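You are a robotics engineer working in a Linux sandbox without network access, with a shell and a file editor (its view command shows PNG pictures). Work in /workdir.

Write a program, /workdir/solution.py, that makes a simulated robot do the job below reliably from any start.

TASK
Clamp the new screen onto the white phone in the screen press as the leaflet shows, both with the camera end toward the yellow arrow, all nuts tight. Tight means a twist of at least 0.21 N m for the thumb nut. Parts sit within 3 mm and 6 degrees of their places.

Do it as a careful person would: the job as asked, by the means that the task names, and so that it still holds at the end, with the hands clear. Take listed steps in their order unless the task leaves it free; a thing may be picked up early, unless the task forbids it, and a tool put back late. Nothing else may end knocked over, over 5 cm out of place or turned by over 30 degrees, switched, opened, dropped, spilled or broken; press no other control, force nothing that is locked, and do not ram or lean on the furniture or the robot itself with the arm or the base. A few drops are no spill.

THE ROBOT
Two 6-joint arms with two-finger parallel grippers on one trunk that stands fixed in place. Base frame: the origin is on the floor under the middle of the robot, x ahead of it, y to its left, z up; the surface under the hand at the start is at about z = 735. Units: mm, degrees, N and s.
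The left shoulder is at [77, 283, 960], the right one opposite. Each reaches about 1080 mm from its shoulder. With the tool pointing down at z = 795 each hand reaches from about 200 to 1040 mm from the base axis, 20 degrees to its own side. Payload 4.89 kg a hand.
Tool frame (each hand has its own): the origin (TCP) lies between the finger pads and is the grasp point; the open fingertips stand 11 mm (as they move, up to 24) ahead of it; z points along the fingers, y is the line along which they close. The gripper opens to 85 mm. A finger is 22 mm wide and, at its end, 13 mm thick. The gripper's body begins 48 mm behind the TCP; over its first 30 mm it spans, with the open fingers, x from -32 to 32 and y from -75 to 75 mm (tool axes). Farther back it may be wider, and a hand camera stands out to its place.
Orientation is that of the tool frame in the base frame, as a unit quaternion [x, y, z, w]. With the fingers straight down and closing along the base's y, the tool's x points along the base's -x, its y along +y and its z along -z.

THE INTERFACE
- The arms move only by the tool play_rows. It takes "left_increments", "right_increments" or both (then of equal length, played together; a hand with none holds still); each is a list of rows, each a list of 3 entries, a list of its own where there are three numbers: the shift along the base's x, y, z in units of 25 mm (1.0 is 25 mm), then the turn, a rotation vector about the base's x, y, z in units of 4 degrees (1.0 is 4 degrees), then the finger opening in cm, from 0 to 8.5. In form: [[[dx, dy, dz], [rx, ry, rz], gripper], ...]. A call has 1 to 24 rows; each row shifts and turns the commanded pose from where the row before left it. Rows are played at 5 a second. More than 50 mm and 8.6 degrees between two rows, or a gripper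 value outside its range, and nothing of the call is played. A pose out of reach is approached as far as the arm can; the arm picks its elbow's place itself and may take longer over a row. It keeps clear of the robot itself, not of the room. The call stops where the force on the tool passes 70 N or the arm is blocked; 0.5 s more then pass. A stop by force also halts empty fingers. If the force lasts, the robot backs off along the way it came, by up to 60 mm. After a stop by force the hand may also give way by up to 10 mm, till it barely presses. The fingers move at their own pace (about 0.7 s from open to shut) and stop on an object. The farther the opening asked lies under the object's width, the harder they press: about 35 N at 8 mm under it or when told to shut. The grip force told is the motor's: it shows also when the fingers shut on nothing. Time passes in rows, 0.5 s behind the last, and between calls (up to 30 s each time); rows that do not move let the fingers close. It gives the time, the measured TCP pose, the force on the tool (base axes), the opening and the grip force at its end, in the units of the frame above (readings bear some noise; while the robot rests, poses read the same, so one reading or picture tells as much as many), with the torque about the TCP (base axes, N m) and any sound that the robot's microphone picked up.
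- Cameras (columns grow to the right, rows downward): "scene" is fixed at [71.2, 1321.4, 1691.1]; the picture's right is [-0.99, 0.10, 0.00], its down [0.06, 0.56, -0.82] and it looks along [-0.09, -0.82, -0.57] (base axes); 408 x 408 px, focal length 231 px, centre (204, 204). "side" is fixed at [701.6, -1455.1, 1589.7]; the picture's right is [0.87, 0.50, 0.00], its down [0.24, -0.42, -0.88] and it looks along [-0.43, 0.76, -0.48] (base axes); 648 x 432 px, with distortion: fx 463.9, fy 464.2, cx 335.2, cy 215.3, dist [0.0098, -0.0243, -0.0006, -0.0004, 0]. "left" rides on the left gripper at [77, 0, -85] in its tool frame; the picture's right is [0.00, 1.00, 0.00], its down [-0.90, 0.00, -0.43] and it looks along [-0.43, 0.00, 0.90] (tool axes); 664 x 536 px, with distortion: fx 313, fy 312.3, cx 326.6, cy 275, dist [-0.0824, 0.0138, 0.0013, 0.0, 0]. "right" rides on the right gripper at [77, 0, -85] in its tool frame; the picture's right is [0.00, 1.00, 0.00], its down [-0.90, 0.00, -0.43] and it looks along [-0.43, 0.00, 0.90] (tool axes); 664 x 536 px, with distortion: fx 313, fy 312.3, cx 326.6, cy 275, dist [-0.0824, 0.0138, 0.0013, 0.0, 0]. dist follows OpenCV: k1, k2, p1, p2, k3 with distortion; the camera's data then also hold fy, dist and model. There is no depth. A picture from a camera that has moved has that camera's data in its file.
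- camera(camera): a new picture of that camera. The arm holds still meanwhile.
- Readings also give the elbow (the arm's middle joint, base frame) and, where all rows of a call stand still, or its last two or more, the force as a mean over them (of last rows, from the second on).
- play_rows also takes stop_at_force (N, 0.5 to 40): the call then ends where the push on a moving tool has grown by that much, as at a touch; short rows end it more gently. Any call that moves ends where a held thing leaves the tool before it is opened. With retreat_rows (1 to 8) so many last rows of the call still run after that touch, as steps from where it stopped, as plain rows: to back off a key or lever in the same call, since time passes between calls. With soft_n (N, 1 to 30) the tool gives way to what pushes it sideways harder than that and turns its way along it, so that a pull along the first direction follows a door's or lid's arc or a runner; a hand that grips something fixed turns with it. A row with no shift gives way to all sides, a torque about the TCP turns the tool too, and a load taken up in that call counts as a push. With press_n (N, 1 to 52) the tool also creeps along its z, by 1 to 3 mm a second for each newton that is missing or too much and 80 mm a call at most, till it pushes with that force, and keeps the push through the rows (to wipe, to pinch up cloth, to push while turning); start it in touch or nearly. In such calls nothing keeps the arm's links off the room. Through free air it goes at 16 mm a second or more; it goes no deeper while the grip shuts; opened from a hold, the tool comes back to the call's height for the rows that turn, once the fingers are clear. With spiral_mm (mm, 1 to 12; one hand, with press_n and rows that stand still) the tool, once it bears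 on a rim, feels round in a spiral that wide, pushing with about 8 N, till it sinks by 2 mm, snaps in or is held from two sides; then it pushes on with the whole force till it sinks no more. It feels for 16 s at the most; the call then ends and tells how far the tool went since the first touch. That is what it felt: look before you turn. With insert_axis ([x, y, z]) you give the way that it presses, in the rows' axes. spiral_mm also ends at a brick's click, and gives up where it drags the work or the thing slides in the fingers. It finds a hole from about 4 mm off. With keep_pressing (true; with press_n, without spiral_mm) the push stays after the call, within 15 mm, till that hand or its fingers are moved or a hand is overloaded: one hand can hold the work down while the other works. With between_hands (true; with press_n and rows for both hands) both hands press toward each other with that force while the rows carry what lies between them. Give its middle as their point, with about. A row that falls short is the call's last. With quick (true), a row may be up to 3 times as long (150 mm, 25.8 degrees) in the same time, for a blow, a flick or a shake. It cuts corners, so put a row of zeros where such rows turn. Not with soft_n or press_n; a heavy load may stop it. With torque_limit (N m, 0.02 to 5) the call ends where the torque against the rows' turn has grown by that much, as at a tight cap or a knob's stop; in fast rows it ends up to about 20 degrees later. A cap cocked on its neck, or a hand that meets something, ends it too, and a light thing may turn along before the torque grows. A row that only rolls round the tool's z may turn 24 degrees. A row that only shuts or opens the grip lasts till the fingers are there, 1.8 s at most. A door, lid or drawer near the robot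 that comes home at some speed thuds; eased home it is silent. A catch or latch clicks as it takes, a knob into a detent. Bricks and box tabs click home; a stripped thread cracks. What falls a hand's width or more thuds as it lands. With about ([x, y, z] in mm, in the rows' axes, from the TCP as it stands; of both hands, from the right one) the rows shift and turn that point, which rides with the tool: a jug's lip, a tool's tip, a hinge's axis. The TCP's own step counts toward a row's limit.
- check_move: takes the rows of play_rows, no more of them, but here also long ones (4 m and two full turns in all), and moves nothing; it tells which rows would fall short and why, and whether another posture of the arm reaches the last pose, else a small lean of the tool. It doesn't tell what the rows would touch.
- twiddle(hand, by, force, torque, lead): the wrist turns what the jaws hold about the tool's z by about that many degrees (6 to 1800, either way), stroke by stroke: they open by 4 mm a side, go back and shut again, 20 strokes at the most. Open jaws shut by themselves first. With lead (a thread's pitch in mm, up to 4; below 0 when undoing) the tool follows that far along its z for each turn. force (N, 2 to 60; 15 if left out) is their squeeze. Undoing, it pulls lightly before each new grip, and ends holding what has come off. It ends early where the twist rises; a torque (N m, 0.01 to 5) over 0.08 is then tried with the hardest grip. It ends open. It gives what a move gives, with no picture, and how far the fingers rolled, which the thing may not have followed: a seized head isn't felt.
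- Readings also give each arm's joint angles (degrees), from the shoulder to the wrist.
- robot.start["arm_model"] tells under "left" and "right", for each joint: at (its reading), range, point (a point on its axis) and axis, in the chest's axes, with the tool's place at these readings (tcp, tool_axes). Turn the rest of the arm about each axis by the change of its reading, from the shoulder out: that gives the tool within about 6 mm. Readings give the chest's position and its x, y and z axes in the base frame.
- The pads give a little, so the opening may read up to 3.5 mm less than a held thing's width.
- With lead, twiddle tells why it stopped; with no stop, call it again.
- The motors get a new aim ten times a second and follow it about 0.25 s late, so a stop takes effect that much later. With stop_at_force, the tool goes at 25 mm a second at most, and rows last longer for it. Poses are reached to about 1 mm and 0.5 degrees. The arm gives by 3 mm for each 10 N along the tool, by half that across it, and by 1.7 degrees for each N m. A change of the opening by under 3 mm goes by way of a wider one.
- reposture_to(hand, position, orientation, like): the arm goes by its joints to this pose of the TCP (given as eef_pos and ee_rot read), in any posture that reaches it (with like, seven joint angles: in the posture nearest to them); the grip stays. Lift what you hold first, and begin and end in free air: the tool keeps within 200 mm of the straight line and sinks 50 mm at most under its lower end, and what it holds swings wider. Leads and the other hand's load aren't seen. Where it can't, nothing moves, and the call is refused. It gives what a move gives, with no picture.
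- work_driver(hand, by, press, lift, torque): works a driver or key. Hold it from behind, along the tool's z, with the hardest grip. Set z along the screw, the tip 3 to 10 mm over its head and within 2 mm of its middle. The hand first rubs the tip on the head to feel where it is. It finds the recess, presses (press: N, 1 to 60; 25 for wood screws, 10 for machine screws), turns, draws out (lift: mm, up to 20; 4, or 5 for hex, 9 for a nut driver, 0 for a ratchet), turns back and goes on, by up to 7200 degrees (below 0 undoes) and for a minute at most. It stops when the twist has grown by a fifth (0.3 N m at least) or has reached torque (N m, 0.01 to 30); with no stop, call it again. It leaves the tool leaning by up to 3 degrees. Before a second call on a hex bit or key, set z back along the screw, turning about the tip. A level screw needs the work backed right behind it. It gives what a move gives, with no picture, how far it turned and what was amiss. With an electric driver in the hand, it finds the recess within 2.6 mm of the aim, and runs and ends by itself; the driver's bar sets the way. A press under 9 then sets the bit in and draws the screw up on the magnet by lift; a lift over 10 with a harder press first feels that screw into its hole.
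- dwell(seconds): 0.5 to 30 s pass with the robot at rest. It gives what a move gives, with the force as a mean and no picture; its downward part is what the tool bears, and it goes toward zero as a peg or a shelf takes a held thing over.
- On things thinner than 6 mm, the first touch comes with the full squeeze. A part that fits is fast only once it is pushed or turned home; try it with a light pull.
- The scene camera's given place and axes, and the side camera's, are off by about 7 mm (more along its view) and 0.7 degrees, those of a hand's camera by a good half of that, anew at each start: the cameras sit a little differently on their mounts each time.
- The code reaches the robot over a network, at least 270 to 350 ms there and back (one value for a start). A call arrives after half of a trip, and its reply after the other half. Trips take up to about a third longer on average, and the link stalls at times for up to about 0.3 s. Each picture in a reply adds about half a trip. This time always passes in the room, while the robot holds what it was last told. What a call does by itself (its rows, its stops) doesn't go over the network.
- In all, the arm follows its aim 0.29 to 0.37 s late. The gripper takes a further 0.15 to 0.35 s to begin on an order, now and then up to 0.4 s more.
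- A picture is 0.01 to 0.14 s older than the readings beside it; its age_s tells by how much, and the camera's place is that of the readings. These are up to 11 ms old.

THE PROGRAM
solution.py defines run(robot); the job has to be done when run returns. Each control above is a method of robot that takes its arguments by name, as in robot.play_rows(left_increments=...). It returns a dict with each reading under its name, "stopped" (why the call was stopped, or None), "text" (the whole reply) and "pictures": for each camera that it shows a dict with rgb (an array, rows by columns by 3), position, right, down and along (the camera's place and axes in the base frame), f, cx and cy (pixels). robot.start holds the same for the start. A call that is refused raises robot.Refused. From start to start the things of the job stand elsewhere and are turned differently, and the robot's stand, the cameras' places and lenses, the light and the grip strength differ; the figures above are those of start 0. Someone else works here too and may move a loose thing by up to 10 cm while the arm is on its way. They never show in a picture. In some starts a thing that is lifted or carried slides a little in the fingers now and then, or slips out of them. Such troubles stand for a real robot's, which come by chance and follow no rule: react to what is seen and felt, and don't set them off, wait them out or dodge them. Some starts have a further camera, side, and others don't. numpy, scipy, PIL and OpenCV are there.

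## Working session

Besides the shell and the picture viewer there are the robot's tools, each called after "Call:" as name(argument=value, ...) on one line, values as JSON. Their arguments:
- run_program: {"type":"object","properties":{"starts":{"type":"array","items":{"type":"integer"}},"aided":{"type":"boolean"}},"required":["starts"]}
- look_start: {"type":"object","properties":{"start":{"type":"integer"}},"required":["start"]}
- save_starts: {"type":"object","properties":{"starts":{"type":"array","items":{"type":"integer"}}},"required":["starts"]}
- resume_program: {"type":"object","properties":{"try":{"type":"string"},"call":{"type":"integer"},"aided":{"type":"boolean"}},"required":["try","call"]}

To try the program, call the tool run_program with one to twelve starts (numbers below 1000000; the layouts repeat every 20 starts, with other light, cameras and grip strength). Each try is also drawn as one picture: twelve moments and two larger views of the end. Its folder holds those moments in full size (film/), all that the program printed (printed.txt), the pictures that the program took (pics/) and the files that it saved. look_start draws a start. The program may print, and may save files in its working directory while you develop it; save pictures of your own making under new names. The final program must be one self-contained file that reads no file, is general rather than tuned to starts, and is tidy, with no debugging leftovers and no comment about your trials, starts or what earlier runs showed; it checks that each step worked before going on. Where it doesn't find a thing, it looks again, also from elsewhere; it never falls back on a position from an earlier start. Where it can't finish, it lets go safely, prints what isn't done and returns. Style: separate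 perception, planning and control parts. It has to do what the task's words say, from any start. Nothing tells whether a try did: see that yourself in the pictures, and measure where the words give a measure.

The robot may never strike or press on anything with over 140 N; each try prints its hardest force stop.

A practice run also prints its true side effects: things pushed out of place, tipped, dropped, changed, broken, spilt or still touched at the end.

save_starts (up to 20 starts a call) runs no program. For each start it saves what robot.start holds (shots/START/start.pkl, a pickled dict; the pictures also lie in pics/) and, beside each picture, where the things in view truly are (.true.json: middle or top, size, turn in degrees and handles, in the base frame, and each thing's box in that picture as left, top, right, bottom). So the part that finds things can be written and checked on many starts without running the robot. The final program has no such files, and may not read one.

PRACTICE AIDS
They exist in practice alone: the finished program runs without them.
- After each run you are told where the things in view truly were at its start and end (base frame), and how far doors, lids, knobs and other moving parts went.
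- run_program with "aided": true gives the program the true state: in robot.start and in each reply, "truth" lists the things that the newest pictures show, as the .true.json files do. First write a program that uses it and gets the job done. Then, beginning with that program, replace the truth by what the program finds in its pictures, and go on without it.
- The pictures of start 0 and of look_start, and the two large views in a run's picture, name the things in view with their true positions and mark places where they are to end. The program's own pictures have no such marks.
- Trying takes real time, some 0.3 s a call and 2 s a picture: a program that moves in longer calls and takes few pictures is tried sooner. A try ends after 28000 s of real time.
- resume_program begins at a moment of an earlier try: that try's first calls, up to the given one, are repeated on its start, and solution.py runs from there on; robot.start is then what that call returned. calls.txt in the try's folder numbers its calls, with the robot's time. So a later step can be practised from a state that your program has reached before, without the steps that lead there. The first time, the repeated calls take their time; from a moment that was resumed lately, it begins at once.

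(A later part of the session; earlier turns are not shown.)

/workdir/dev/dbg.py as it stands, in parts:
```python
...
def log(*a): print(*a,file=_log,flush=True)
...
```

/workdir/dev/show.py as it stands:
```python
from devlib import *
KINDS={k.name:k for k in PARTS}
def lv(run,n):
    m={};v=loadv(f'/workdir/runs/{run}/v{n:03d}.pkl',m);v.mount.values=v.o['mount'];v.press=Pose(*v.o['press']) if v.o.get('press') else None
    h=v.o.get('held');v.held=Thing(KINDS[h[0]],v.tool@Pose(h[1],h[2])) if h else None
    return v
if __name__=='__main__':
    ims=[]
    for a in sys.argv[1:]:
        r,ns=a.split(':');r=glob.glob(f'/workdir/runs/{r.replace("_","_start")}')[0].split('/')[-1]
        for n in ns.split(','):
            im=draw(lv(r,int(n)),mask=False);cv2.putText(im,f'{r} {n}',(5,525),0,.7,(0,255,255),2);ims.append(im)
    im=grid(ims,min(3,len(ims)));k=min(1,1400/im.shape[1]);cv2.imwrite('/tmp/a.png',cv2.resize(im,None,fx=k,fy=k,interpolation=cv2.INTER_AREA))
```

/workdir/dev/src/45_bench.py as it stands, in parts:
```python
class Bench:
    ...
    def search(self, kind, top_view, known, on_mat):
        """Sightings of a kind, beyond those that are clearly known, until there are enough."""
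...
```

```bash
cd /workdir/runs; for s in 100 101 103 105 109 110; do echo "#### $s"; grep -v "settle" 012_start$s/log.txt | grep -v check_move | grep -v "^      " | cut -c1-260 | grep -B4 -A0 "SETBACK" ; done
```

```text
#### 100
  hover pic30 cross bar (442.7,143.0,744.7) y-12.5 t0.7 h-13
    glance pic30 n=10
  grasp cross bar (442.6,143.3,744.7) y-12.5 t0.7 q0.99 h-13 held[ 0.    0.   16.81] tilt0 open32 depth7.5 cost0.6
  [  touch4 left 6.7] #155 t=290.3 (442.0,142.9,768.2) y167.5 t0.2 F[-0.9 -0.1 -0.2] w=31.5 g=0.2 stopped in row 6 (right hand): the force on the tool changed 
!! SETBACK #155 pic30 q[1.0, 0.97, 1.0, 0.99] the fingers did not get down beside the cross bar
#### 101
  hover pic26 pressure plate (581.3,-254.5,751.5) y0.3 t12.2 h0
    glance pic26 n=11
  grasp pressure plate (581.7,-254.4,751.5) y0.3 t12.2 q1.00 h0 held[ 0.    0.   13.46] tilt12 open70 depth6.0 cost4.0
  [  touch4 left 2.4] #141 t=267.9 (582.5,-250.5,767.0) y-179.7 t12.3 F[ 0.  -1.1 -0.5] w=70.0 g=0.1 stopped in row 6 (right hand): the force on the tool changed 
!! SETBACK #141 pic26 q[0.95, 0.89, 1.0, 0.96] the fingers did not get down beside the pressure plate
#### 103
    glance pic31 n=9
  grasp cross bar (375.3,163.1,744.7) y-0.1 t0.4 q1.00 h-0 held[ 8.    0.   16.81] tilt0 open32 depth7.5 cost1.4
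  [down dz=[-0.69  0.43 -0.46]] #175 t=329.0 (384.0,163.5,762.0) y-179.8 t0.2 F[0.1 0.1 0.6] w=32.0 g=0.1  
  [picked] #177 t=332.7 (382.1,163.4,771.9) y-179.8 t0.2 F[ 0.1 -0.5 -0.6] w=20.0 g=30.5  
!! SETBACK #179 pic31 q[0.99, 0.9, 1.0, 0.96] the cross bar slipped out of the fingers
--
  hover pic43 buffer (341.8,108.8,748.7) y0.0 t0.2 h-60
    glance pic43 n=8
  grasp buffer (341.7,108.6,748.7) y0.0 t0.2 q0.96 h-60 held[ 0.    0.   12.84] tilt0 open31 depth11.5 cost0.4
  [  touch4 left 10.6] #232 t=440.0 (341.9,108.8,772.2) y119.9 t0.2 F[0.4 0.5 0.2] w=30.9 g=0.1 stopped in row 6 (left hand): the force on the tool changed  
!! SETBACK #232 pic43 q[0.15, 0.96, 0.41, 0.25] the fingers did not get down beside the buffer
--
  [picked] #266 t=511.3 (341.7,108.9,772.1) y90.0 t0.2 F[ 0.2  0.1 -0.5] w=18.0 g=26.6  
  aim pic52 held [-0.37 -0.41 12.88] d[-0.41 -0.45 -0.42][ 0.1   0.16 -0.  ] q[0.81, 0.96] dpress [-0.26  0.4   0.  ]
  [  touch10 left 25.9] #272 t=520.0 (421.0,63.1,835.1) y132.0 t0.3 F[-0.2 -1.4 -1.9] w=18.0 g=26.1 stopped in row 5 (left hand): the force on the tool changed  
  [pushed [ 0.31  0.28 -1.15]] #273 t=523.5 (420.8,63.1,810.5) y132.0 t0.4 F[-0.3 -3.2  1.9] w=18.0 g=26.3  
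!! SETBACK #276 pic53 q[0.81, 0.96, 1.0, 0.45] the buffer is not seen in its place
--
  [picked] #309 t=605.5 (318.6,-143.8,771.3) y135.0 t0.1 F[ 0.3 -0.9  0.3] w=18.5 g=28.4  
  aim pic62 held [-2.   -0.15 16.1 ] d[ 1.79 -2.   -2.54][ 0.32  2.6  -0.01] q[0.69, 0.87] dpress [ 0.09 -0.33  0.  ]
  aim pic63 held [-2.03 -0.25 16.08] d[-0.04 -0.09  0.02][-0.03 -0.09 -0.  ] q[0.72, 0.89] dpress [-0.09  0.42 -0.  ]
  [pushed [ 0.18 -1.46 -0.48]] #321 t=623.5 (343.7,-25.8,814.6) y117.1 t0.5 F[ 2.6 -2.2  3.5] w=18.5 g=29.1  
!! SETBACK #324 pic64 q[0.72, 0.89, 0.91, 0.6] the buffer is not seen in its place
--
  [down dz=[0.6  0.25 0.47]] #375 t=732.9 (509.4,57.4,761.1) y105.1 t0.1 F[ 0.8 -1.2  0.4] w=30.5 g=0.3  
  [picked] #377 t=736.6 (509.5,56.3,770.6) y105.2 t0.2 F[-0.1  0.  -0.7] w=18.7 g=31.6  
  aim pic76 held [-0.83 -0.27 12.84] d[-0.21 -0.24 -0.37][ 0.12  0.12 -0.  ] q[0.7, 1.0] dpress [-0.12 -0.35 -0.  ]
  [pushed [-0.47  0.2  -1.19]] #382 t=745.8 (347.9,66.9,810.4) y132.0 t0.2 F[0.1 0.  4.2] w=18.7 g=32.0  
!! SETBACK #385 pic77 q[0.7, 1.0, 1.0, 0.37] the buffer is not seen in its place
#### 105
  aim pic36 held [-0.04  0.04 13.64] d[-0.   -0.01  0.05][-0.05 -0.01 -0.03] q[0.99, 0.79] dpress [-0.1   0.28 -0.  ]
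  [  touch10 left 5.4] #172 t=320.1 (378.2,-49.3,780.6) y180.0 t5.0 F[-0.9 -0.5  0.2] w=58.4 g=21.5 stopped in row 9 (right hand): the force on the tool changed 
  [  touch10 left 5.4] #173 t=321.8 (378.2,-49.3,780.6) y180.0 t5.0 F[ 0.  -0.4  1.1] w=58.4 g=22.1 stopped in row 3 (right hand): the force on the tool changed 
  [pushed [0.13 0.22 2.91]] #173 t=321.8 (378.2,-49.3,780.6) y180.0 t5.0 F[ 0.  -0.4  1.1] w=58.4 g=22.1 stopped in row 3 (right hand): the force on the tool changed 
!! SETBACK #174 pic36 q[0.98, 0.79, 0.99, 0.79] the screen does not go into its place
--
  [  touch4 left 1.0] #223 t=426.2 (563.0,-172.4,767.8) y-120.1 t0.2 F[ 0.5 -0.7  0. ] w=58.0 g=22.4 stopped in row 5 (right hand): the force on the tool changed 
    off #226 [-2.58 -3.61  0.06] F[-0.7 -0.4 -1.3]
  [  touch4 left 0.7] #227 t=435.1 (550.1,87.7,767.5) y-134.8 t0.2 F[ 0.4 -0.3  0.9] w=58.0 g=21.9 stopped in row 4 (right hand): the force on the tool changed 
    off #228 [ 1.7   1.6  -4.01] F[ 0.2  0.5 -1. ]
!! SETBACK #228 pic44 q[1.0, 1.0, 1.0, 0.95] there is no room to lay the screen down
  [TAKE STOCK] #228 t=437.4 (551.8,89.3,854.5) y-134.8 t0.1 F[ 0.2  0.5 -1. ] w=58.0 g=21.9  
  [  touch4 left 3.4] #232 t=450.5 (422.2,-247.4,770.2) y-179.8 t0.2 F[ 0.5 -0.1  0.5] w=58.0 g=21.8 stopped in row 23 (right hand): the force on the tool change 
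  [  touch4 left 3.3] #236 t=461.0 (400.2,-152.3,770.1) y-179.8 t0.2 F[1.1 0.  0.6] w=58.0 g=22.3 stopped in row 21 (right hand): the force on the tool change 
  [  touch4 left 5.7] #240 t=474.0 (315.4,55.1,772.5) y-90.2 t0.3 F[-0.7 -0.4  1.8] w=58.0 g=21.6 stopped in row 23 (right hand): the force on the tool change 
!! SETBACK #241 pic44 q[1.0, 1.0, 1.0, 0.95] there is no room to lay the screen down
--
  seat pic95 q1.00 (0.1,-0.0,0.8) y11.9 t0.2
  grasp thumb nut (413.3,-4.3,813.3) y11.6 t0.0 q1.00 h48 held[ 0.    0.   10.45] tilt0 open38 depth13.5 cost0.4
  [down dz=[-0.6  -0.99 -0.65]] #628 t=1617.5 (414.4,-4.5,824.4) y-132.5 t0.1 F[-0.1  0.3 -0.1] w=38.8 g=0.1  
  [twiddle 864 0.3 T[-0.03, 0.01, -0.01]] #629 t=1673.2 (412.8,-3.5,822.4) y83.9 t0.9 F[0.  0.2 0.1] w=41.5 g=0.1  ['fingers rolled: 864.0', 'strokes: 6']
!! SETBACK #630 pic95 q[1.0, 1.0, 0.08, 0.04] it does not draw tight
--
  seat pic105 q1.00 (0.1,0.1,0.5) y6.1 t0.2
  grasp thumb nut (412.2,-96.7,813.0) y5.9 t0.0 q1.00 h42 held[ 0.    0.   10.45] tilt0 open38 depth13.5 cost0.4
  [down dz=[-1.04 -0.23 -0.25]] #680 t=1839.9 (413.1,-96.2,823.7) y-138.1 t0.2 F[ 0.3  0.5 -0.7] w=39.4 g=0.1  
  [twiddle 864 0.3 T[0.01, -0.01, 0.03]] #681 t=1893.8 (412.4,-96.4,822.2) y142.0 t0.0 F[ 0.1 -0.4  0.7] w=40.8 g=0.1 it turns too hard, or the strokes slip, at about 0.24 N m ['fingers rolled: 608.0', 'strokes: 6']
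!! SETBACK #681 pic105 q[0.97, 0.91, 0.1, 0.12] the thumb nut could not be turned: it turns too hard, or the strokes slip, at about 0.24 N m
--
  seat pic114 q1.00 (0.1,0.0,-0.4) y-5.3 t0.1
  grasp thumb nut (340.9,-3.8,812.1) y-5.6 t0.0 q1.00 h66 held[ 0.    0.   10.45] tilt0 open38 depth13.5 cost0.4
  [down dz=[-0.38 -0.15  0.74]] #723 t=1981.7 (341.2,-3.5,821.8) y-113.4 t0.4 F[-0.2  0.1 -0.9] w=38.2 g=0.1  
  [twiddle 864 0.3 T[0.0, 0.0, -0.01]] #724 t=2036.2 (340.6,-4.5,819.6) y77.3 t0.5 F[0.  0.  0.8] w=39.4 g=0.1 it turns too hard, or the strokes slip, at about 0.23 N m ['fingers rolled: 680.0', 'strokes: 6']
!! SETBACK #724 pic114 q[1.0, 1.0, 0.08, 0.17] the thumb nut could not be turned: it turns too hard, or the strokes slip, at about 0.23 N m
#### 109
    glance pic26 n=11
  grasp pressure plate (534.2,-119.9,753.2) y179.8 t0.2 q1.00 h-0 held[0.   0.   9.96] tilt0 open70 depth9.5 cost0.5
  [down dz=[-0.02  0.04 -0.4 ]] #132 t=247.7 (534.2,-119.9,763.6) y180.0 t0.2 F[ 0.3 -0.4  0.4] w=69.7 g=0.0  
  [picked] #134 t=251.5 (533.8,-120.0,773.5) y180.0 t0.2 F[-1.8 -0.2 -1.4] w=57.9 g=38.7  
!! SETBACK #136 pic26 q[0.85, 1.0, 1.0, 0.98] the pressure plate slipped out of the fingers
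#### 110
  hover pic25 screen (603.7,2.2,747.7) y-0.4 t0.6 h-0
    glance pic25 n=13
  grasp screen (604.6,0.1,747.7) y0.0 t0.7 q0.99 h0 held[ 0.    0.   15.96] tilt0 open70 depth3.5 cost0.0
  [down dz=[-0.83  0.11 -0.78]] #121 t=237.0 (605.4,0.2,764.4) y-179.8 t0.0 F[0.1 0.5 0.3] w=70.1 g=0.0  
!! SETBACK #122 pic25 q[0.98, 0.99, 0.87, 0.95] the fingers did not close on the screen
  [TAKE STOCK] #122 t=239.1 (605.5,-0.6,766.4) y-179.8 t0.1 F[-1.8 -0.3  5.6] w=48.7 g=1.8  
!! SETBACK #123 pic25 q[0.98, 0.99, 0.87, 0.95] the left arm was stopped: stopped in row 3 (left hand): the held thing left the tool; the commanded pose is now the measured one
--
  hover pic45 cross bar (423.7,218.5,744.9) y4.6 t1.5 h5
    glance pic45 n=10
  grasp cross bar (423.7,218.8,744.9) y4.7 t1.5 q0.97 h5 held[ 0.    0.   16.81] tilt0 open32 depth7.5 cost0.6
  [down dz=[-0.81 -0.49  0.21]] #220 t=418.5 (424.5,218.4,761.5) y-175.1 t0.2 F[0.8 0.2 0.9] w=31.5 g=0.1  
!! SETBACK #221 pic45 q[0.91, 0.96, 0.88, 0.97] the fingers did not close on the cross bar
--
  seat pic86 q1.00 (0.0,0.0,1.2) y6.7 t0.2
  grasp thumb nut (375.3,38.1,814.1) y7.6 t0.0 q1.00 h-28 held[ 0.    0.   10.45] tilt0 open38 depth13.5 cost0.4
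  [down dz=[-0.15  0.41 -0.53]] #497 t=1503.3 (375.6,38.4,825.1) y151.5 t0.2 F[ 0.3 -0.5  0.3] w=39.2 g=0.0  
  [twiddle 864 0.3 T[0.01, -0.01, 0.02]] #498 t=1566.6 (375.1,38.1,823.8) y146.9 t0.8 F[-0.5  0.3 -0.2] w=38.8 g=0.1 it turns too hard, or the strokes slip, at about 0.28 N m ['fingers rolled: 700.0', 'strokes: 7']
!! SETBACK #498 pic86 q[1.0, 1.0, 0.16, 0.1] the thumb nut could not be turned: it turns too hard, or the strokes slip, at about 0.28 N m
```

```bash
cd /workdir/runs; grep -c check_move 012_start1*/log.txt;  grep -c "CHANGE" 012_start1*/log.txt; for s in 100 102 105; do echo "#### $s"; grep "twiddle" 012_start$s/log.txt | sed -e 's/F\[[^]]*\]//' | cut -c1-420 ; done
```

```text
012_start100/log.txt:0
012_start101/log.txt:0
012_start102/log.txt:0
012_start103/log.txt:0
012_start104/log.txt:0
012_start105/log.txt:0
012_start106/log.txt:0
012_start107/log.txt:0
012_start108/log.txt:2949
012_start109/log.txt:0
012_start110/log.txt:0
012_start111/log.txt:38
012_start100/log.txt:0
012_start101/log.txt:0
012_start102/log.txt:0
012_start103/log.txt:0
012_start104/log.txt:0
012_start105/log.txt:0
012_start106/log.txt:0
012_start107/log.txt:0
012_start108/log.txt:120
012_start109/log.txt:0
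012_start110/log.txt:0
012_start111/log.txt:1
#### 100
  [twiddle 1541 0.08 T[-0.01, 0.0, 0.02]] #325 t=669.8 (461.4,64.7,824.6) y63.6 t0.7  w=40.7 g=0.0  ['fingers rolled: 1060.0', 'strokes: 7']
  [twiddle 481 0.08 T[0.02, -0.01, 0.02]] #326 t=710.2 (461.7,65.1,823.5) y122.7 t1.4  w=40.7 g=0.0  ['fingers rolled: 481.0', 'strokes: 4']
  [twiddle 1541 0.08 T[0.0, -0.01, 0.01]] #350 t=816.5 (403.4,-37.0,826.4) y64.6 t0.2  w=41.7 g=0.0  ['fingers rolled: 1060.0', 'strokes: 7']
  [twiddle 481 0.08 T[0.0, 0.0, -0.02]] #351 t=856.8 (403.5,-36.4,825.7) y124.1 t0.3  w=41.7 g=0.0  ['fingers rolled: 481.0', 'strokes: 4']
  [twiddle 1541 0.08 T[0.0, -0.01, 0.0]] #374 t=961.1 (474.9,-25.8,828.5) y56.0 t0.8  w=39.0 g=0.0  ['fingers rolled: 1070.0', 'strokes: 7']
  [twiddle 471 0.08 T[-0.02, 0.0, 0.0]] #375 t=1001.3 (475.0,-25.8,827.7) y125.4 t1.3  w=39.0 g=0.1  ['fingers rolled: 471.0', 'strokes: 4']
  [twiddle 1541 0.08 T[-0.01, 0.0, 0.04]] #397 t=1102.7 (390.0,54.5,825.3) y73.6 t0.9  w=41.4 g=0.1  ['fingers rolled: 1050.0', 'strokes: 7']
  [twiddle 491 0.08 T[-0.03, -0.02, -0.03]] #398 t=1143.3 (390.3,55.1,824.3) y122.6 t1.3  w=41.4 g=0.1  ['fingers rolled: 491.0', 'strokes: 4']
  [twiddle 864 0.3 T[0.01, 0.02, 0.0]] #410 t=1235.1 (461.5,64.8,821.2) y-110.5 t1.5  w=40.7 g=0.1 the twist at the wrist rose to the torque asked for ['fingers rolled: 772.0', 'strokes: 8']
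  [twiddle 864 0.3 T[-0.01, 0.01, 0.03]] #420 t=1302.2 (402.8,-36.7,821.9) y-169.1 t0.5  w=39.5 g=0.1 the twist at the wrist rose to the torque asked for ['fingers rolled: 579.0', 'strokes: 6']
  [twiddle 864 0.3 T[-0.02, 0.0, 0.04]] #429 t=1380.2 (474.9,-26.1,821.2) y95.3 t0.4  w=40.8 g=0.0 the twist at the wrist rose to the torque asked for ['fingers rolled: 649.0', 'strokes: 7']
  [twiddle 864 0.3 T[-0.01, 0.02, 0.01]] #440 t=1469.1 (390.3,54.6,820.7) y-167.8 t0.4  w=39.0 g=0.0 the twist at the wrist rose to the torque asked for ['fingers rolled: 720.0', 'strokes: 8']
  [twiddle 864 0.3 T[0.01, -0.01, -0.03]] #450 t=1498.0 (461.8,65.0,820.5) y-156.8 t0.0  w=41.8 g=0.1 the twist at the wrist rose to the torque asked for ['fingers rolled: 9.0', 'strokes: 2']
  [twiddle 864 0.3 T[0.03, -0.03, 0.04]] #459 t=1526.2 (403.4,-36.8,821.6) y-120.5 t0.2  w=42.1 g=0.1 the twist at the wrist rose to the torque asked for ['fingers rolled: 39.0', 'strokes: 2']
  [twiddle 864 0.3 T[0.02, -0.03, 0.01]] #468 t=1553.5 (473.9,-26.3,821.0) y-179.1 t0.3  w=41.6 g=0.0 the twist at the wrist rose to the torque asked for ['fingers rolled: 20.0', 'strokes: 2']
  [twiddle 864 0.3 T[0.03, 0.0, 0.01]] #479 t=1584.3 (390.1,54.4,820.3) y-170.6 t0.4  w=41.7 g=0.1 the twist at the wrist rose to the torque asked for ['fingers rolled: 20.0', 'strokes: 2']
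  [twiddle 864 0.3 T[0.02, 0.01, 0.0]] #491 t=1615.2 (461.2,64.6,820.7) y-156.8 t0.1  w=41.6 g=0.1 the twist at the wrist rose to the torque asked for ['fingers rolled: 9.0', 'strokes: 2']
  [twiddle 864 0.3 T[0.0, 0.03, 0.02]] #502 t=1645.1 (403.5,-36.4,821.4) y-166.4 t0.2  w=41.9 g=0.0 the twist at the wrist rose to the torque asked for ['fingers rolled: 8.0', 'strokes: 2']
  [twiddle 864 0.3 T[0.01, -0.02, -0.01]] #513 t=1674.9 (474.4,-26.4,821.5) y-134.2 t0.3  w=40.8 g=0.0 the twist at the wrist rose to the torque asked for ['fingers rolled: 9.0', 'strokes: 2']
  [twiddle 864 0.3 T[0.02, 0.0, 0.0]] #523 t=1703.1 (390.5,54.8,820.0) y-128.7 t0.3  w=40.8 g=0.2 the twist at the wrist rose to the torque asked for ['fingers rolled: 9.0', 'strokes: 2']
#### 102
  [twiddle 1541 0.08 T[0.01, 0.03, 0.0]] #315 t=647.5 (350.9,24.1,826.7) y75.2 t0.5  w=38.8 g=0.1  ['fingers rolled: 1080.0', 'strokes: 7']
  [twiddle 461 0.08 T[-0.02, -0.02, 0.04]] #316 t=687.4 (350.9,24.1,825.8) y154.3 t0.7  w=38.8 g=0.0  ['fingers rolled: 461.0', 'strokes: 4']
  [twiddle 1541 0.08 T[0.02, 0.0, -0.01]] #336 t=785.6 (282.4,-69.6,826.3) y72.4 t1.0  w=40.0 g=0.0  ['fingers rolled: 1080.0', 'strokes: 7']
  [twiddle 461 0.08 T[-0.02, 0.01, 0.02]] #337 t=825.8 (282.5,-70.3,825.2) y151.9 t1.2  w=38.7 g=0.1  ['fingers rolled: 461.0', 'strokes: 4']
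  [twiddle 1541 0.08 T[0.01, -0.01, -0.04]] #356 t=922.6 (353.5,-68.2,825.7) y59.7 t0.7  w=38.9 g=0.0  ['fingers rolled: 1060.0', 'strokes: 7']
  [twiddle 481 0.08 T[0.02, 0.02, 0.0]] #357 t=963.2 (353.6,-67.7,824.0) y119.1 t0.7  w=38.9 g=0.0  ['fingers rolled: 481.0', 'strokes: 4']
  [twiddle 1541 0.08 T[0.04, 0.01, -0.02]] #383 t=1070.3 (278.9,22.2,826.1) y75.2 t0.2  w=40.2 g=0.0  ['fingers rolled: 1080.0', 'strokes: 7']
  [twiddle 461 0.08 T[-0.01, -0.02, -0.01]] #384 t=1109.9 (279.2,21.7,825.0) y154.6 t0.8  w=38.8 g=0.0  ['fingers rolled: 461.0', 'strokes: 4']
  [twiddle 864 0.3 T[0.0, 0.0, 0.03]] #395 t=1197.3 (350.8,24.1,822.2) y-110.9 t0.9  w=41.2 g=0.1 the twist at the wrist rose to the torque asked for ['fingers rolled: 747.0', 'strokes: 8']
  [twiddle 864 0.3 T[0.0, -0.02, 0.02]] #406 t=1264.3 (281.8,-70.1,822.4) y-163.0 t0.5  w=41.8 g=0.0 the twist at the wrist rose to the torque asked for ['fingers rolled: 621.0', 'strokes: 6']
  [twiddle 864 0.3 T[0.0, -0.02, 0.03]] #419 t=1334.9 (353.4,-68.0,822.8) y153.2 t0.2  w=42.0 g=0.0 it turns too hard, or the strokes slip, at about 0.24 N m ['fingers rolled: 599.0', 'strokes: 6']
  [twiddle 864 0.3 T[-0.03, 0.0, -0.01]] #450 t=1412.7 (353.6,-68.1,821.0) y-146.2 t0.3  w=40.8 g=0.0 the twist at the wrist rose to the torque asked for ['fingers rolled: 171.0', 'strokes: 4']
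  [twiddle 864 0.3 T[0.02, -0.01, -0.02]] #461 t=1490.7 (278.7,21.8,821.3) y-169.1 t0.4  w=40.5 g=0.1 the twist at the wrist rose to the torque asked for ['fingers rolled: 743.0', 'strokes: 7']
  [twiddle 864 0.3 T[-0.02, 0.0, 0.0]] #470 t=1517.1 (350.9,23.8,820.9) y-111.0 t0.1  w=40.0 g=0.0 the twist at the wrist rose to the torque asked for ['fingers rolled: 1.0', 'strokes: 2']
  [twiddle 864 0.3 T[-0.02, -0.04, 0.02]] #483 t=1547.6 (281.7,-70.1,821.5) y-119.4 t0.2  w=38.7 g=0.0 the twist at the wrist rose to the torque asked for ['fingers rolled: 1.0', 'strokes: 2']
  [twiddle 864 0.3 T[0.01, 0.03, 0.03]] #492 t=1573.6 (354.1,-67.7,821.7) y-145.2 t0.2  w=40.6 g=0.1 the twist at the wrist rose to the torque asked for ['fingers rolled: 9.0', 'strokes: 2']
  [twiddle 864 0.3 T[-0.02, 0.0, -0.01]] #504 t=1603.6 (278.9,21.5,820.3) y-130.5 t0.1  w=40.0 g=0.1 the twist at the wrist rose to the torque asked for ['fingers rolled: 8.0', 'strokes: 2']
#### 105
  [twiddle 1541 0.08 T[-0.04, 0.03, 0.0]] #524 t=1030.9 (413.2,-3.8,828.9) y-157.0 t0.2  w=40.7 g=0.1 the twist at the wrist rose to the torque asked for ['fingers rolled: 13.0', 'strokes: 2']
  [twiddle 1210 0.08 T[0.04, 0.01, 0.01]] #536 t=1117.4 (413.2,-3.5,824.5) y65.3 t1.0  w=40.9 g=0.1  ['fingers rolled: 1050.0', 'strokes: 7']
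  [twiddle 160 0.08 T[-0.01, -0.02, 0.04]] #537 t=1144.1 (413.1,-3.6,824.9) y145.4 t1.1  w=41.7 g=0.0  ['fingers rolled: 160.0', 'strokes: 3']
  [twiddle 1541 0.08 T[-0.03, 0.01, 0.0]] #562 t=1252.2 (341.2,-95.8,825.7) y55.8 t0.8  w=41.3 g=0.1  ['fingers rolled: 1060.0', 'strokes: 7']
  [twiddle 481 0.08 T[0.0, -0.01, 0.0]] #563 t=1293.2 (341.0,-96.0,824.6) y115.2 t0.7  w=40.9 g=0.1  ['fingers rolled: 481.0', 'strokes: 4']
  [twiddle 1541 0.08 T[0.0, -0.01, 0.01]] #587 t=1402.2 (412.3,-96.8,826.2) y58.6 t0.3  w=38.8 g=0.0  ['fingers rolled: 1060.0', 'strokes: 7']
  [twiddle 481 0.08 T[-0.05, 0.01, 0.02]] #588 t=1443.5 (412.5,-96.0,825.2) y118.2 t0.6  w=38.8 g=0.0  ['fingers rolled: 481.0', 'strokes: 4']
  [twiddle 1541 0.08 T[0.01, -0.02, -0.04]] #614 t=1555.2 (340.8,-4.2,824.1) y72.5 t0.4  w=38.8 g=0.1  ['fingers rolled: 1080.0', 'strokes: 7']
  [twiddle 461 0.08 T[0.01, -0.02, 0.03]] #615 t=1596.0 (340.7,-4.0,822.8) y151.8 t0.6  w=38.8 g=0.0  ['fingers rolled: 461.0', 'strokes: 4']
  [twiddle 864 0.3 T[-0.03, 0.01, -0.01]] #629 t=1673.2 (412.8,-3.5,822.4) y83.9 t0.9  w=41.5 g=0.1  ['fingers rolled: 864.0', 'strokes: 6']
  [twiddle 864 0.3 T[0.01, -0.02, 0.03]] #661 t=1757.4 (413.1,-4.5,820.7) y-160.4 t0.4  w=41.2 g=0.2 the twist at the wrist rose to the torque asked for ['fingers rolled: 264.0', 'strokes: 4']
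  [twiddle 864 0.3 T[0.0, -0.01, 0.01]] #671 t=1824.5 (340.9,-96.0,822.0) y-177.4 t0.9  w=39.4 g=0.0 the twist at the wrist rose to the torque asked for ['fingers rolled: 593.0', 'strokes: 6']
  [twiddle 864 0.3 T[0.01, -0.01, 0.03]] #681 t=1893.8 (412.4,-96.4,822.2) y142.0 t0.0  w=40.8 g=0.1 it turns too hard, or the strokes slip, at about 0.24 N m ['fingers rolled: 608.0', 'strokes: 6']
  [twiddle 864 0.3 T[0.04, -0.01, -0.01]] #712 t=1963.5 (412.1,-96.7,822.0) y-140.2 t0.2  w=41.5 g=0.1 the twist at the wrist rose to the torque asked for ['fingers rolled: 46.0', 'strokes: 2']
  [twiddle 864 0.3 T[0.0, 0.0, -0.01]] #724 t=2036.2 (340.6,-4.5,819.6) y77.3 t0.5  w=39.4 g=0.1 it turns too hard, or the strokes slip, at about 0.23 N m ['fingers rolled: 680.0', 'strokes: 6']
  [twiddle 864 0.3 T[0.01, 0.01, 0.01]] #754 t=2103.7 (341.0,-3.5,820.5) y-128.3 t0.3  w=40.3 g=0.0 the twist at the wrist rose to the torque asked for ['fingers rolled: 15.0', 'strokes: 2']
  [twiddle 864 0.3 T[0.01, 0.02, -0.01]] #765 t=2134.6 (413.7,-4.2,819.3) y-161.8 t0.2  w=41.9 g=0.1 the twist at the wrist rose to the torque asked for ['fingers rolled: 8.0', 'strokes: 2']
  [twiddle 864 0.3 T[0.04, -0.04, -0.01]] #777 t=2168.1 (340.0,-96.5,820.8) y-132.4 t0.3  w=41.0 g=0.0 the twist at the wrist rose to the torque asked for ['fingers rolled: 42.0', 'strokes: 2']
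  [twiddle 864 0.3 T[0.03, -0.02, 0.01]] #790 t=2201.2 (412.0,-96.8,822.2) y-140.8 t0.4  w=41.1 g=0.0 the twist at the wrist rose to the torque asked for ['fingers rolled: 8.0', 'strokes: 2']
  [twiddle 864 0.3 T[-0.03, 0.0, -0.01]] #801 t=2234.0 (340.7,-3.4,819.9) y-91.9 t0.0  w=41.0 g=0.1 the twist at the wrist rose to the torque asked for ['fingers rolled: 50.0', 'strokes: 2']
  [twiddle 864 0.3 T[0.0, 0.0, 0.0]] #811 t=2264.1 (412.8,-4.6,820.8) y-161.9 t0.2  w=42.0 g=0.1 the twist at the wrist rose to the torque asked for ['fingers rolled: 20.0', 'strokes: 2']
  [twiddle 864 0.3 T[-0.02, -0.02, 0.0]] #821 t=2294.6 (339.5,-97.2,821.0) y-132.1 t0.3  w=41.1 g=0.0 the twist at the wrist rose to the torque asked for ['fingers rolled: 42.0', 'strokes: 2']
  [twiddle 864 0.3 T[0.0, -0.01, -0.03]] #831 t=2324.4 (411.5,-96.3,821.8) y174.3 t0.2  w=41.2 g=0.1 the twist at the wrist rose to the torque asked for ['fingers rolled: 33.0', 'strokes: 2']
  [twiddle 864 0.3 T[-0.01, 0.01, -0.02]] #842 t=2358.7 (340.8,-4.6,820.2) y-97.9 t0.2  w=40.8 g=0.2 the twist at the wrist rose to the torque asked for ['fingers rolled: 40.0', 'strokes: 2']
```

```bash
cd /workdir/runs; grep -v "settle" 012_start105/log.txt | awk '/fit_part screen/{f=1} /fit_part yellow/{f=0} f' | cut -c1-250
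```

```text
== fit_part screen #76 t=141.9
  survey right pic22 press (376.8,-50.0,750.5) y-0.0 t0.0 mount [-2.88 -1.77 -0.51  0.12 -0.65  0.31] unexpl 4137
      thumb  (307.4,-218.9,750.5) y10.7 t0.6 q1.00; yellow (600.8,-73.0,750.1) y2.7 t0.2 q1.00; thumb  (434.0,-197.9,750.5) y13.9 t0.7 q0.99; pressu (637.4,-252.3,746.5) y106.1 t0.2 q0.99; thumb  (369.7,-239.6,750.5) y-7.3 t0.5 q0.99; thumb  (507.4,-
  hover pic23 yellow pad (600.8,-73.0,750.1) y2.7 t0.2 h3
    glance pic23 n=12
  grasp yellow pad (600.8,-72.8,750.1) y2.7 t0.2 q0.99 h3 held[32.    0.   14.96] tilt0 open70 depth4.5 cost4.2
  [down dz=[-0.48 -0.27 -0.04]] #106 t=199.6 (633.3,-71.6,765.1) y-177.6 t0.4 F[-0.7  0.7  0.1] w=70.3 g=0.0  
  [picked] #108 t=203.2 (632.3,-71.0,774.7) y-177.6 t0.4 F[-0.6  0.4 -0.1] w=58.0 g=23.4  
  [  touch4 left 11.6] #112 t=211.8 (470.4,121.3,764.0) y150.2 t0.3 F[ 0.1 -0.5  1.2] w=58.0 g=23.9 stopped in row 5 (right hand): the force on the tool changed 
    off #114 [ 2.9  -3.1   0.99] F[ 0.2 -0.5 -0.3]
  set aside (442.0,137.5,749.2) y-29.8 t0.3
    glance pic24 n=12
    off #123 [ 3.2   0.17 -2.21] F[-0.8 -0.6  0.6]
  survey right pic31 press (376.8,-50.0,750.5) y-0.0 t0.0 mount [-2.88 -1.77 -0.51  0.12 -0.65  0.31] unexpl 0
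      thumb  (433.9,-198.0,750.5) y14.0 t0.7 q1.00; thumb  (507.3,-116.4,750.5) y-3.0 t1.2 q1.00; thumb  (307.3,-219.1,750.5) y10.7 t0.6 q1.00; thumb  (369.7,-239.8,750.5) y-7.3 t0.5 q1.00; screen (554.6,-49.9,745.1) y-0.2 t0.2 q1.00; pressu (637.0,-
  hover pic32 screen (554.6,-49.9,745.1) y-0.2 t0.2 h-0
    glance pic32 n=13
  grasp screen (554.6,-49.9,745.1) y-0.2 t0.2 q1.00 h-0 held[ 0.    0.   15.96] tilt0 open70 depth3.5 cost0.0
  [down dz=[ 0.03 -1.03  0.28]] #147 t=277.4 (554.6,-50.9,760.8) y179.8 t0.4 F[ 0.2  0.1 -0.2] w=70.0 g=0.0  
  [picked] #149 t=281.4 (553.9,-49.0,771.8) y179.8 t0.3 F[-0.9  0.8 -0.2] w=58.4 g=20.8  
  aim pic33 held [-0.24  0.01 14.73] d[0.14 0.01 1.14][-2.35 -0.33  0.03] q[0.99, 0.94] dpress [0.22 0.33 0.  ]
  aim pic34 held [-0.18  0.04 14.67] d[-0.06  0.02  0.06][-0.04 -0.03 -0.09] q[0.98, 0.84] dpress [ 0.13 -0.06  0.  ]
  [  touch10 left 7.0] #156 t=292.9 (379.0,-49.6,783.9) y180.0 t0.6 F[-0.7 -0.4  1.3] w=58.4 g=21.2 stopped in row 9 (right hand): the force on the tool changed 
  [  touch10 left 5.6] #157 t=294.8 (377.6,-50.4,782.5) y179.9 t0.7 F[-0.1  2.2  0.6] w=58.4 g=21.4 stopped in row 4 (right hand): the force on the tool changed 
  [  touch10 left 5.4] #158 t=296.5 (377.6,-50.3,782.3) y179.9 t0.4 F[-1.2  3.1  0.3] w=58.4 g=21.2 stopped in row 3 (right hand): the force on the tool changed 
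  [pushed [ 0.64 -0.6   2.91]] #158 t=296.5 (377.6,-50.3,782.3) y179.9 t0.4 F[-1.2  3.1  0.3] w=58.4 g=21.2 stopped in row 3 (right hand): the force on the tool changed 
  aim pic35 held [-0.04  0.05 13.69] d[-0.13 -0.03  0.98][ 1.29 -4.5  -0.01] q[0.98, 0.79] dpress [-0.15 -0.07  0.  ]
  [  touch10 left 5.3] #165 t=308.3 (377.9,-49.7,780.5) y-179.8 t4.5 F[ 0.4  1.  -0.2] w=58.4 g=21.9 stopped in row 9 (right hand): the force on the tool changed 
  [  touch10 left 5.2] #166 t=310.0 (378.2,-49.8,780.4) y-179.8 t4.5 F[-0.1  0.6  0.2] w=58.4 g=22.5 stopped in row 3 (right hand): the force on the tool changed 
  [pushed [0.04 0.   2.69]] #166 t=310.0 (378.2,-49.8,780.4) y-179.8 t4.5 F[-0.1  0.6  0.2] w=58.4 g=22.5 stopped in row 3 (right hand): the force on the tool changed 
  aim pic36 held [-0.04  0.04 13.64] d[-0.   -0.01  0.05][-0.05 -0.01 -0.03] q[0.99, 0.79] dpress [-0.1   0.28 -0.  ]
  [  touch10 left 5.4] #172 t=320.1 (378.2,-49.3,780.6) y180.0 t5.0 F[-0.9 -0.5  0.2] w=58.4 g=21.5 stopped in row 9 (right hand): the force on the tool changed 
  [  touch10 left 5.4] #173 t=321.8 (378.2,-49.3,780.6) y180.0 t5.0 F[ 0.  -0.4  1.1] w=58.4 g=22.1 stopped in row 3 (right hand): the force on the tool changed 
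  [pushed [0.13 0.22 2.91]] #173 t=321.8 (378.2,-49.3,780.6) y180.0 t5.0 F[ 0.  -0.4  1.1] w=58.4 g=22.1 stopped in row 3 (right hand): the force on the tool changed 
!! SETBACK #174 pic36 q[0.98, 0.79, 0.99, 0.79] the screen does not go into its place
  [TAKE STOCK] #174 t=323.8 (378.1,-49.3,793.1) y180.0 t5.2 F[ 0.3 -3.1 -2.2] w=58.4 g=21.8  
  [  touch4 left 15.3] #179 t=338.6 (480.9,-231.4,764.0) y-90.0 t4.9 F[ 0.2 -0.8  0.2] w=58.4 g=22.0 stopped in row 3 (right hand): the force on the tool changed 
  set aside (480.9,-232.5,750.4) y90.1 t1.1
  survey right pic43 press (376.8,-49.9,750.5) y-0.0 t0.0 mount [-2.88 -1.77 -0.51  0.12 -0.65  0.31] unexpl 0
      thumb  (507.3,-116.3,750.5) y-3.1 t1.2 q1.00; thumb  (307.3,-218.9,750.5) y10.8 t0.6 q1.00; thumb  (369.6,-239.5,750.5) y-7.3 t0.5 q1.00; cross  (406.7,82.9,744.5) y169.3 t0.0 q0.99; yellow (442.6,136.5,741.5) y-29.9 t0.2 q0.99; pressu (637.3,-
  hover pic44 screen (479.2,-232.3,744.4) y90.2 t0.2 h90
    glance pic44 n=13
  grasp screen (479.6,-232.1,744.4) y90.2 t0.2 q0.95 h90 held[-28.     0.    15.96] tilt0 open70 depth3.5 cost2.8
  [down dz=[ 0.07  1.29 -0.1 ]] #214 t=404.4 (478.4,-260.2,760.5) y-89.8 t0.2 F[ 0.6  0.9 -0.3] w=70.5 g=0.1  
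  [picked] #216 t=408.2 (480.4,-260.1,769.4) y-89.4 t0.3 F[ 0.   0.2 -0.9] w=58.0 g=21.8  
  [  touch4 left 1.0] #219 t=417.3 (517.8,-13.6,767.8) y179.9 t0.3 F[0.  1.3 0.5] w=58.0 g=22.1 stopped in row 11 (right hand): the force on the tool change 
  [  touch4 left 1.0] #223 t=426.2 (563.0,-172.4,767.8) y-120.1 t0.2 F[ 0.5 -0.7  0. ] w=58.0 g=22.4 stopped in row 5 (right hand): the force on the tool changed 
    off #226 [-2.58 -3.61  0.06] F[-0.7 -0.4 -1.3]
  [  touch4 left 0.7] #227 t=435.1 (550.1,87.7,767.5) y-134.8 t0.2 F[ 0.4 -0.3  0.9] w=58.0 g=21.9 stopped in row 4 (right hand): the force on the tool changed 
    off #228 [ 1.7   1.6  -4.01] F[ 0.2  0.5 -1. ]
!! SETBACK #228 pic44 q[1.0, 1.0, 1.0, 0.95] there is no room to lay the screen down
  [TAKE STOCK] #228 t=437.4 (551.8,89.3,854.5) y-134.8 t0.1 F[ 0.2  0.5 -1. ] w=58.0 g=21.9  
  [  touch4 left 3.4] #232 t=450.5 (422.2,-247.4,770.2) y-179.8 t0.2 F[ 0.5 -0.1  0.5] w=58.0 g=21.8 stopped in row 23 (right hand): the force on the tool change 
  [  touch4 left 3.3] #236 t=461.0 (400.2,-152.3,770.1) y-179.8 t0.2 F[1.1 0.  0.6] w=58.0 g=22.3 stopped in row 21 (right hand): the force on the tool change 
  [  touch4 left 5.7] #240 t=474.0 (315.4,55.1,772.5) y-90.2 t0.3 F[-0.7 -0.4  1.8] w=58.0 g=21.6 stopped in row 23 (right hand): the force on the tool change 
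!! SETBACK #241 pic44 q[1.0, 1.0, 1.0, 0.95] there is no room to lay the screen down
  [TAKE STOCK] #241 t=476.3 (316.3,57.0,859.8) y-90.2 t0.2 F[-0.6 -0.9 -0.8] w=58.0 g=21.9  
    off #244 [-3.45 -1.68  0.94] F[ 0.1 -0.1 -2. ]
  [  touch4 left 7.3] #245 t=488.8 (324.8,-253.3,774.1) y-75.0 t0.1 F[ 0.7  0.  -0.6] w=58.0 g=21.4 stopped in row 23 (right hand): the force on the tool change 
    off #246 [-2.8  -2.2   1.09] F[-0.8  0.1 -1.6]
    off #248 [-0.58  2.32 -2.57] F[-0.6  0.8 -0.8]
  [  touch4 left 17.2] #249 t=500.9 (404.2,50.9,784.0) y-179.8 t0.4 F[-0.6  1.7  0.5] w=58.0 g=21.7 stopped in row 18 (right hand): the force on the tool change 
  [  touch4 left 16.3] #254 t=513.6 (482.4,165.5,767.1) y-179.7 t0.2 F[ 0.5  0.3 -0.4] w=58.0 g=21.6 stopped in row 3 (right hand): the force on the tool changed 
  set aside (510.5,165.6,750.8) y0.3 t0.2
    off #267 [-3.23 -2.38 -1.41] F[0.6 0.5 0.7]
  survey right pic51 press (376.6,-49.9,750.5) y-0.0 t0.0 mount [-2.88 -1.77 -0.51  0.12 -0.65  0.31] unexpl 0
      thumb  (307.2,-219.0,750.5) y10.8 t0.6 q1.00; pressu (637.4,-252.3,746.5) y106.1 t0.2 q1.00; thumb  (369.6,-239.5,750.5) y-7.2 t0.5 q0.99; cross  (406.6,82.9,744.5) y169.2 t0.1 q0.99; thumb  (433.9,-197.9,750.5) y13.9 t0.7 q0.98; thumb  (507.4,
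  hover pic52 screen (510.8,166.7,748.9) y0.1 t8.3 h0
    glance pic52 n=13
  grasp screen (510.7,166.4,748.9) y0.3 t8.3 q1.00 h0 held[ 0.    0.07 13.87] tilt4 open70 depth3.5 cost5.5
  [down dz=[-0.52 -1.27  1.35]] #287 t=579.3 (511.3,166.0,761.5) y-179.5 t3.8 F[ 1.2 -0.5  0. ] w=70.5 g=0.2  
  [picked] #289 t=583.1 (511.2,166.5,772.4) y-179.6 t4.4 F[ 0.5 -0.6 -0.9] w=58.1 g=22.2  
  aim pic53 held [ 0.54  0.05 12.59] d[-0.    0.05  0.04][-0.51  0.21 -0.22] q[0.99, 0.92] dpress [ 0.58  0.11 -0.  ]
  aim pic54 held [ 0.55  0.04 12.58] d[-0.02 -0.02  0.01][-0.1  -0.02  0.05] q[0.97, 0.8] dpress [-0.33  0.07  0.  ]
  [pushed [ 0.45 -0.03  0.12]] #300 t=601.3 (377.9,-49.7,778.6) y-179.7 t0.6 F[-1.6 -2.4  4.7] w=58.1 g=21.5  
  seat pic55 q1.00 (-0.1,-0.2,0.2) y-0.3 t0.1
```

```bash
cd /workdir/dev; python show.py 012_105:30,31,32,36,44,45
```

```text
(no output)
```

View /tmp/a.png

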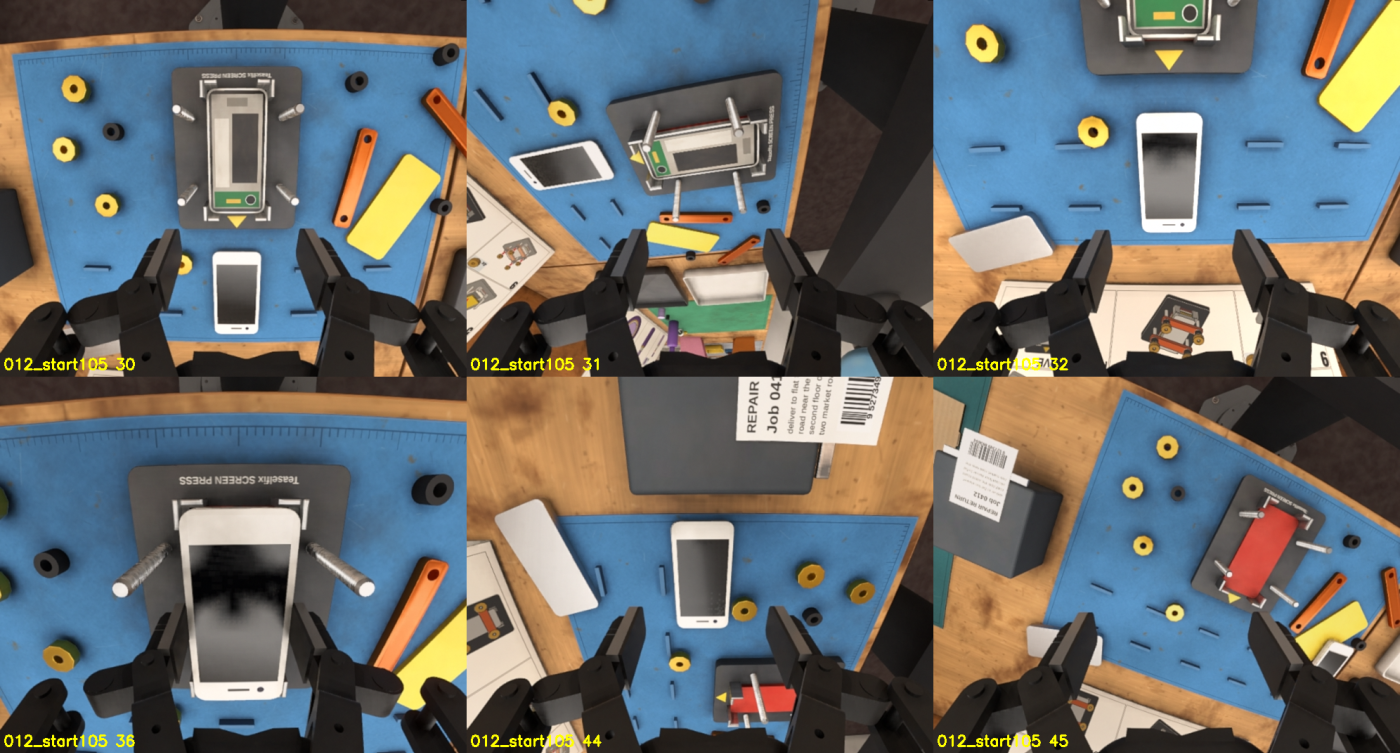

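```bash
cd /workdir/runs; python - <<'EOF'
import re,glob
for f in sorted(glob.glob('012_start1*/log.txt')):
    cur=None;out=[]
    for l in open(f):
        if l.startswith('== '): cur=l.split()[2]
        m=re.search(r'touch10 left (\S+)\]',l)
        if m: out.append(f'{cur[:3]}:T{m.group(1)}')
        m=re.search(r'pushed \[([^\]]*)\]',l)
        if m:
            v=[float(x) for x in m.group(1).split()]
            if max(abs(v[0]),abs(v[1]))>0.9 or v[2]>1: out.append(f'{cur[:3]}:P({v[0]:.1f},{v[1]:.1f},{v[2]:.1f})')
        if 'spiral' in l: out.append('SPIRAL')
    print(f[9:12],*out)
EOF
grep -h "settle n" 012_start10[0-5]/log.txt | awk '{print $2}' | sort | uniq -c; grep -h "settle n=6" 012_start1*/log.txt | head -30
```

```text
100 pho:T17.5 buf:P(0.9,0.7,-1.1) thu:T8.3 thu:P(-0.4,-0.1,5.8) thu:T8.6 thu:P(-0.7,-0.9,6.1) thu:T8.3 thu:P(0.0,-0.5,5.8) thu:T8.4 thu:P(-0.2,-0.1,5.9)
101 red:T21.6 scr:T3.2 cro:T2.6 buf:T1.5 thu:T8.1 thu:P(0.4,0.1,5.6) thu:T8.5 thu:P(0.8,0.4,6.0) thu:T8.3 thu:P(0.3,0.1,5.8) thu:T8.1 thu:P(-0.2,-0.2,5.6)
102 thu:T8.1 thu:P(0.5,0.3,5.6) thu:T8.4 thu:P(0.1,-0.0,5.9) thu:T8.2 thu:P(0.1,-0.1,5.7) thu:T8.2 thu:P(-0.1,0.1,5.7)
103 buf:T25.9 buf:P(0.2,-1.5,-0.5) thu:T8.7 thu:P(-0.6,-0.2,6.2) thu:T8.7 thu:P(-0.0,0.1,6.2) thu:T8.8 thu:P(-0.2,0.3,6.3) thu:T6.9 thu:P(1.1,-0.4,4.4)
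104 buf:T25.6 buf:P(0.2,0.9,-1.2) thu:T15.3 thu:T15.4 thu:P(0.4,0.6,12.8) thu:T8.7 thu:P(0.0,-0.3,6.2) thu:T8.4 thu:P(0.2,0.3,5.8) thu:T8.7 thu:P(-0.2,-0.2,6.2) thu:T14.3 thu:T8.0 thu:P(0.0,0.3,5.5)
105 scr:T7.0 scr:T5.6 scr:T5.4 scr:P(0.6,-0.6,2.9) scr:T5.3 scr:T5.2 scr:P(0.0,0.0,2.7) scr:T5.4 scr:T5.4 scr:P(0.1,0.2,2.9) yel:T8.4 yel:T7.0 buf:P(-0.1,1.0,-1.0) thu:T8.2 thu:P(-0.2,-0.0,5.7) thu:T8.4 thu:P(0.2,-0.1,5.9) thu:T8.1 thu:P(-0.1,-0.6,5.6) thu:T7.0 thu:P(0.2,0.4,4.5)
106
107 red:T19.9 buf:P(0.9,-0.0,-1.3) buf:P(1.0,-0.2,-1.0) buf:P(1.0,-0.3,-1.9) thu:T8.6 thu:P(-0.1,0.1,6.1) thu:T8.7 thu:P(-0.1,-0.1,6.2) thu:T8.4 thu:P(-0.3,-0.3,5.9) thu:T8.9 thu:P(-0.7,0.3,6.3)
108
109 thu:T8.2 thu:P(-0.5,0.3,5.7) thu:T7.8 thu:P(-0.4,0.3,5.3) thu:T8.2 thu:P(-0.0,-0.4,5.7) thu:T8.1 thu:P(0.2,-0.6,5.6)
110 buf:P(-0.1,-1.1,-1.9) buf:P(-0.1,-0.9,-0.3) thu:T8.8 thu:P(0.1,0.1,6.3) thu:T8.1 thu:P(0.3,-0.5,5.6) thu:T8.9 thu:P(-0.2,-0.2,6.4) thu:T8.8 thu:P(-0.8,0.5,6.3)
111 pho:T2.9
      3 n=0
      2 n=1
      1 n=3
     18 n=4
     11 n=5
     42 n=6
    settle n=6 [-0.67  0.36 -0.03]
    settle n=6 [-0.31  0.44 -0.55]
    settle n=6 [-0.48 -0.23  0.42]
    settle n=6 [ 0.44 -0.38 -0.17]
    settle n=6 [-0.75 -0.41 -0.21]
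    settle n=6 [ 0.29 -0.5   0.25]
    settle n=6 [-0.43 -0.6   0.39]
    settle n=6 [-0.07  0.33  0.06]
    settle n=6 [0.15 0.75 0.43]
    settle n=6 [ 0.13 -0.5  -0.06]
    settle n=6 [-0.04 -0.22 -0.28]
    settle n=6 [ 0.31 -0.71  0.61]
    settle n=6 [0.74 0.11 0.7 ]
    settle n=6 [ 0.11 -0.52 -0.33]
    settle n=6 [-0.42  0.59  0.27]
    settle n=6 [ 0.63 -0.32  0.44]
    settle n=6 [ 0.38 -0.56  0.42]
    settle n=6 [ 0.67 -0.53  0.58]
    settle n=6 [-0.41  0.28 -0.28]
    settle n=6 [ 0.72  0.3  -0.17]
    settle n=6 [-0.51  0.38  0.3 ]
    settle n=6 [-0.5  -0.42  0.17]
    settle n=6 [-0.29  0.04  0.65]
    settle n=6 [ 0.07  0.41 -1.41]
    settle n=6 [-0.42  0.45  0.52]
    settle n=6 [-0.6   0.51  0.5 ]
    settle n=6 [-0.43  0.1  -0.17]
    settle n=6 [ 1.04 -0.48  0.17]
    settle n=6 [-0.65  0.35  0.65]
    settle n=6 [-0.27  0.39 -0.48]
```

```bash
cd /workdir/dev; python show.py 012_103:43,53,64,77,31,33
```

```text
(no output)
```

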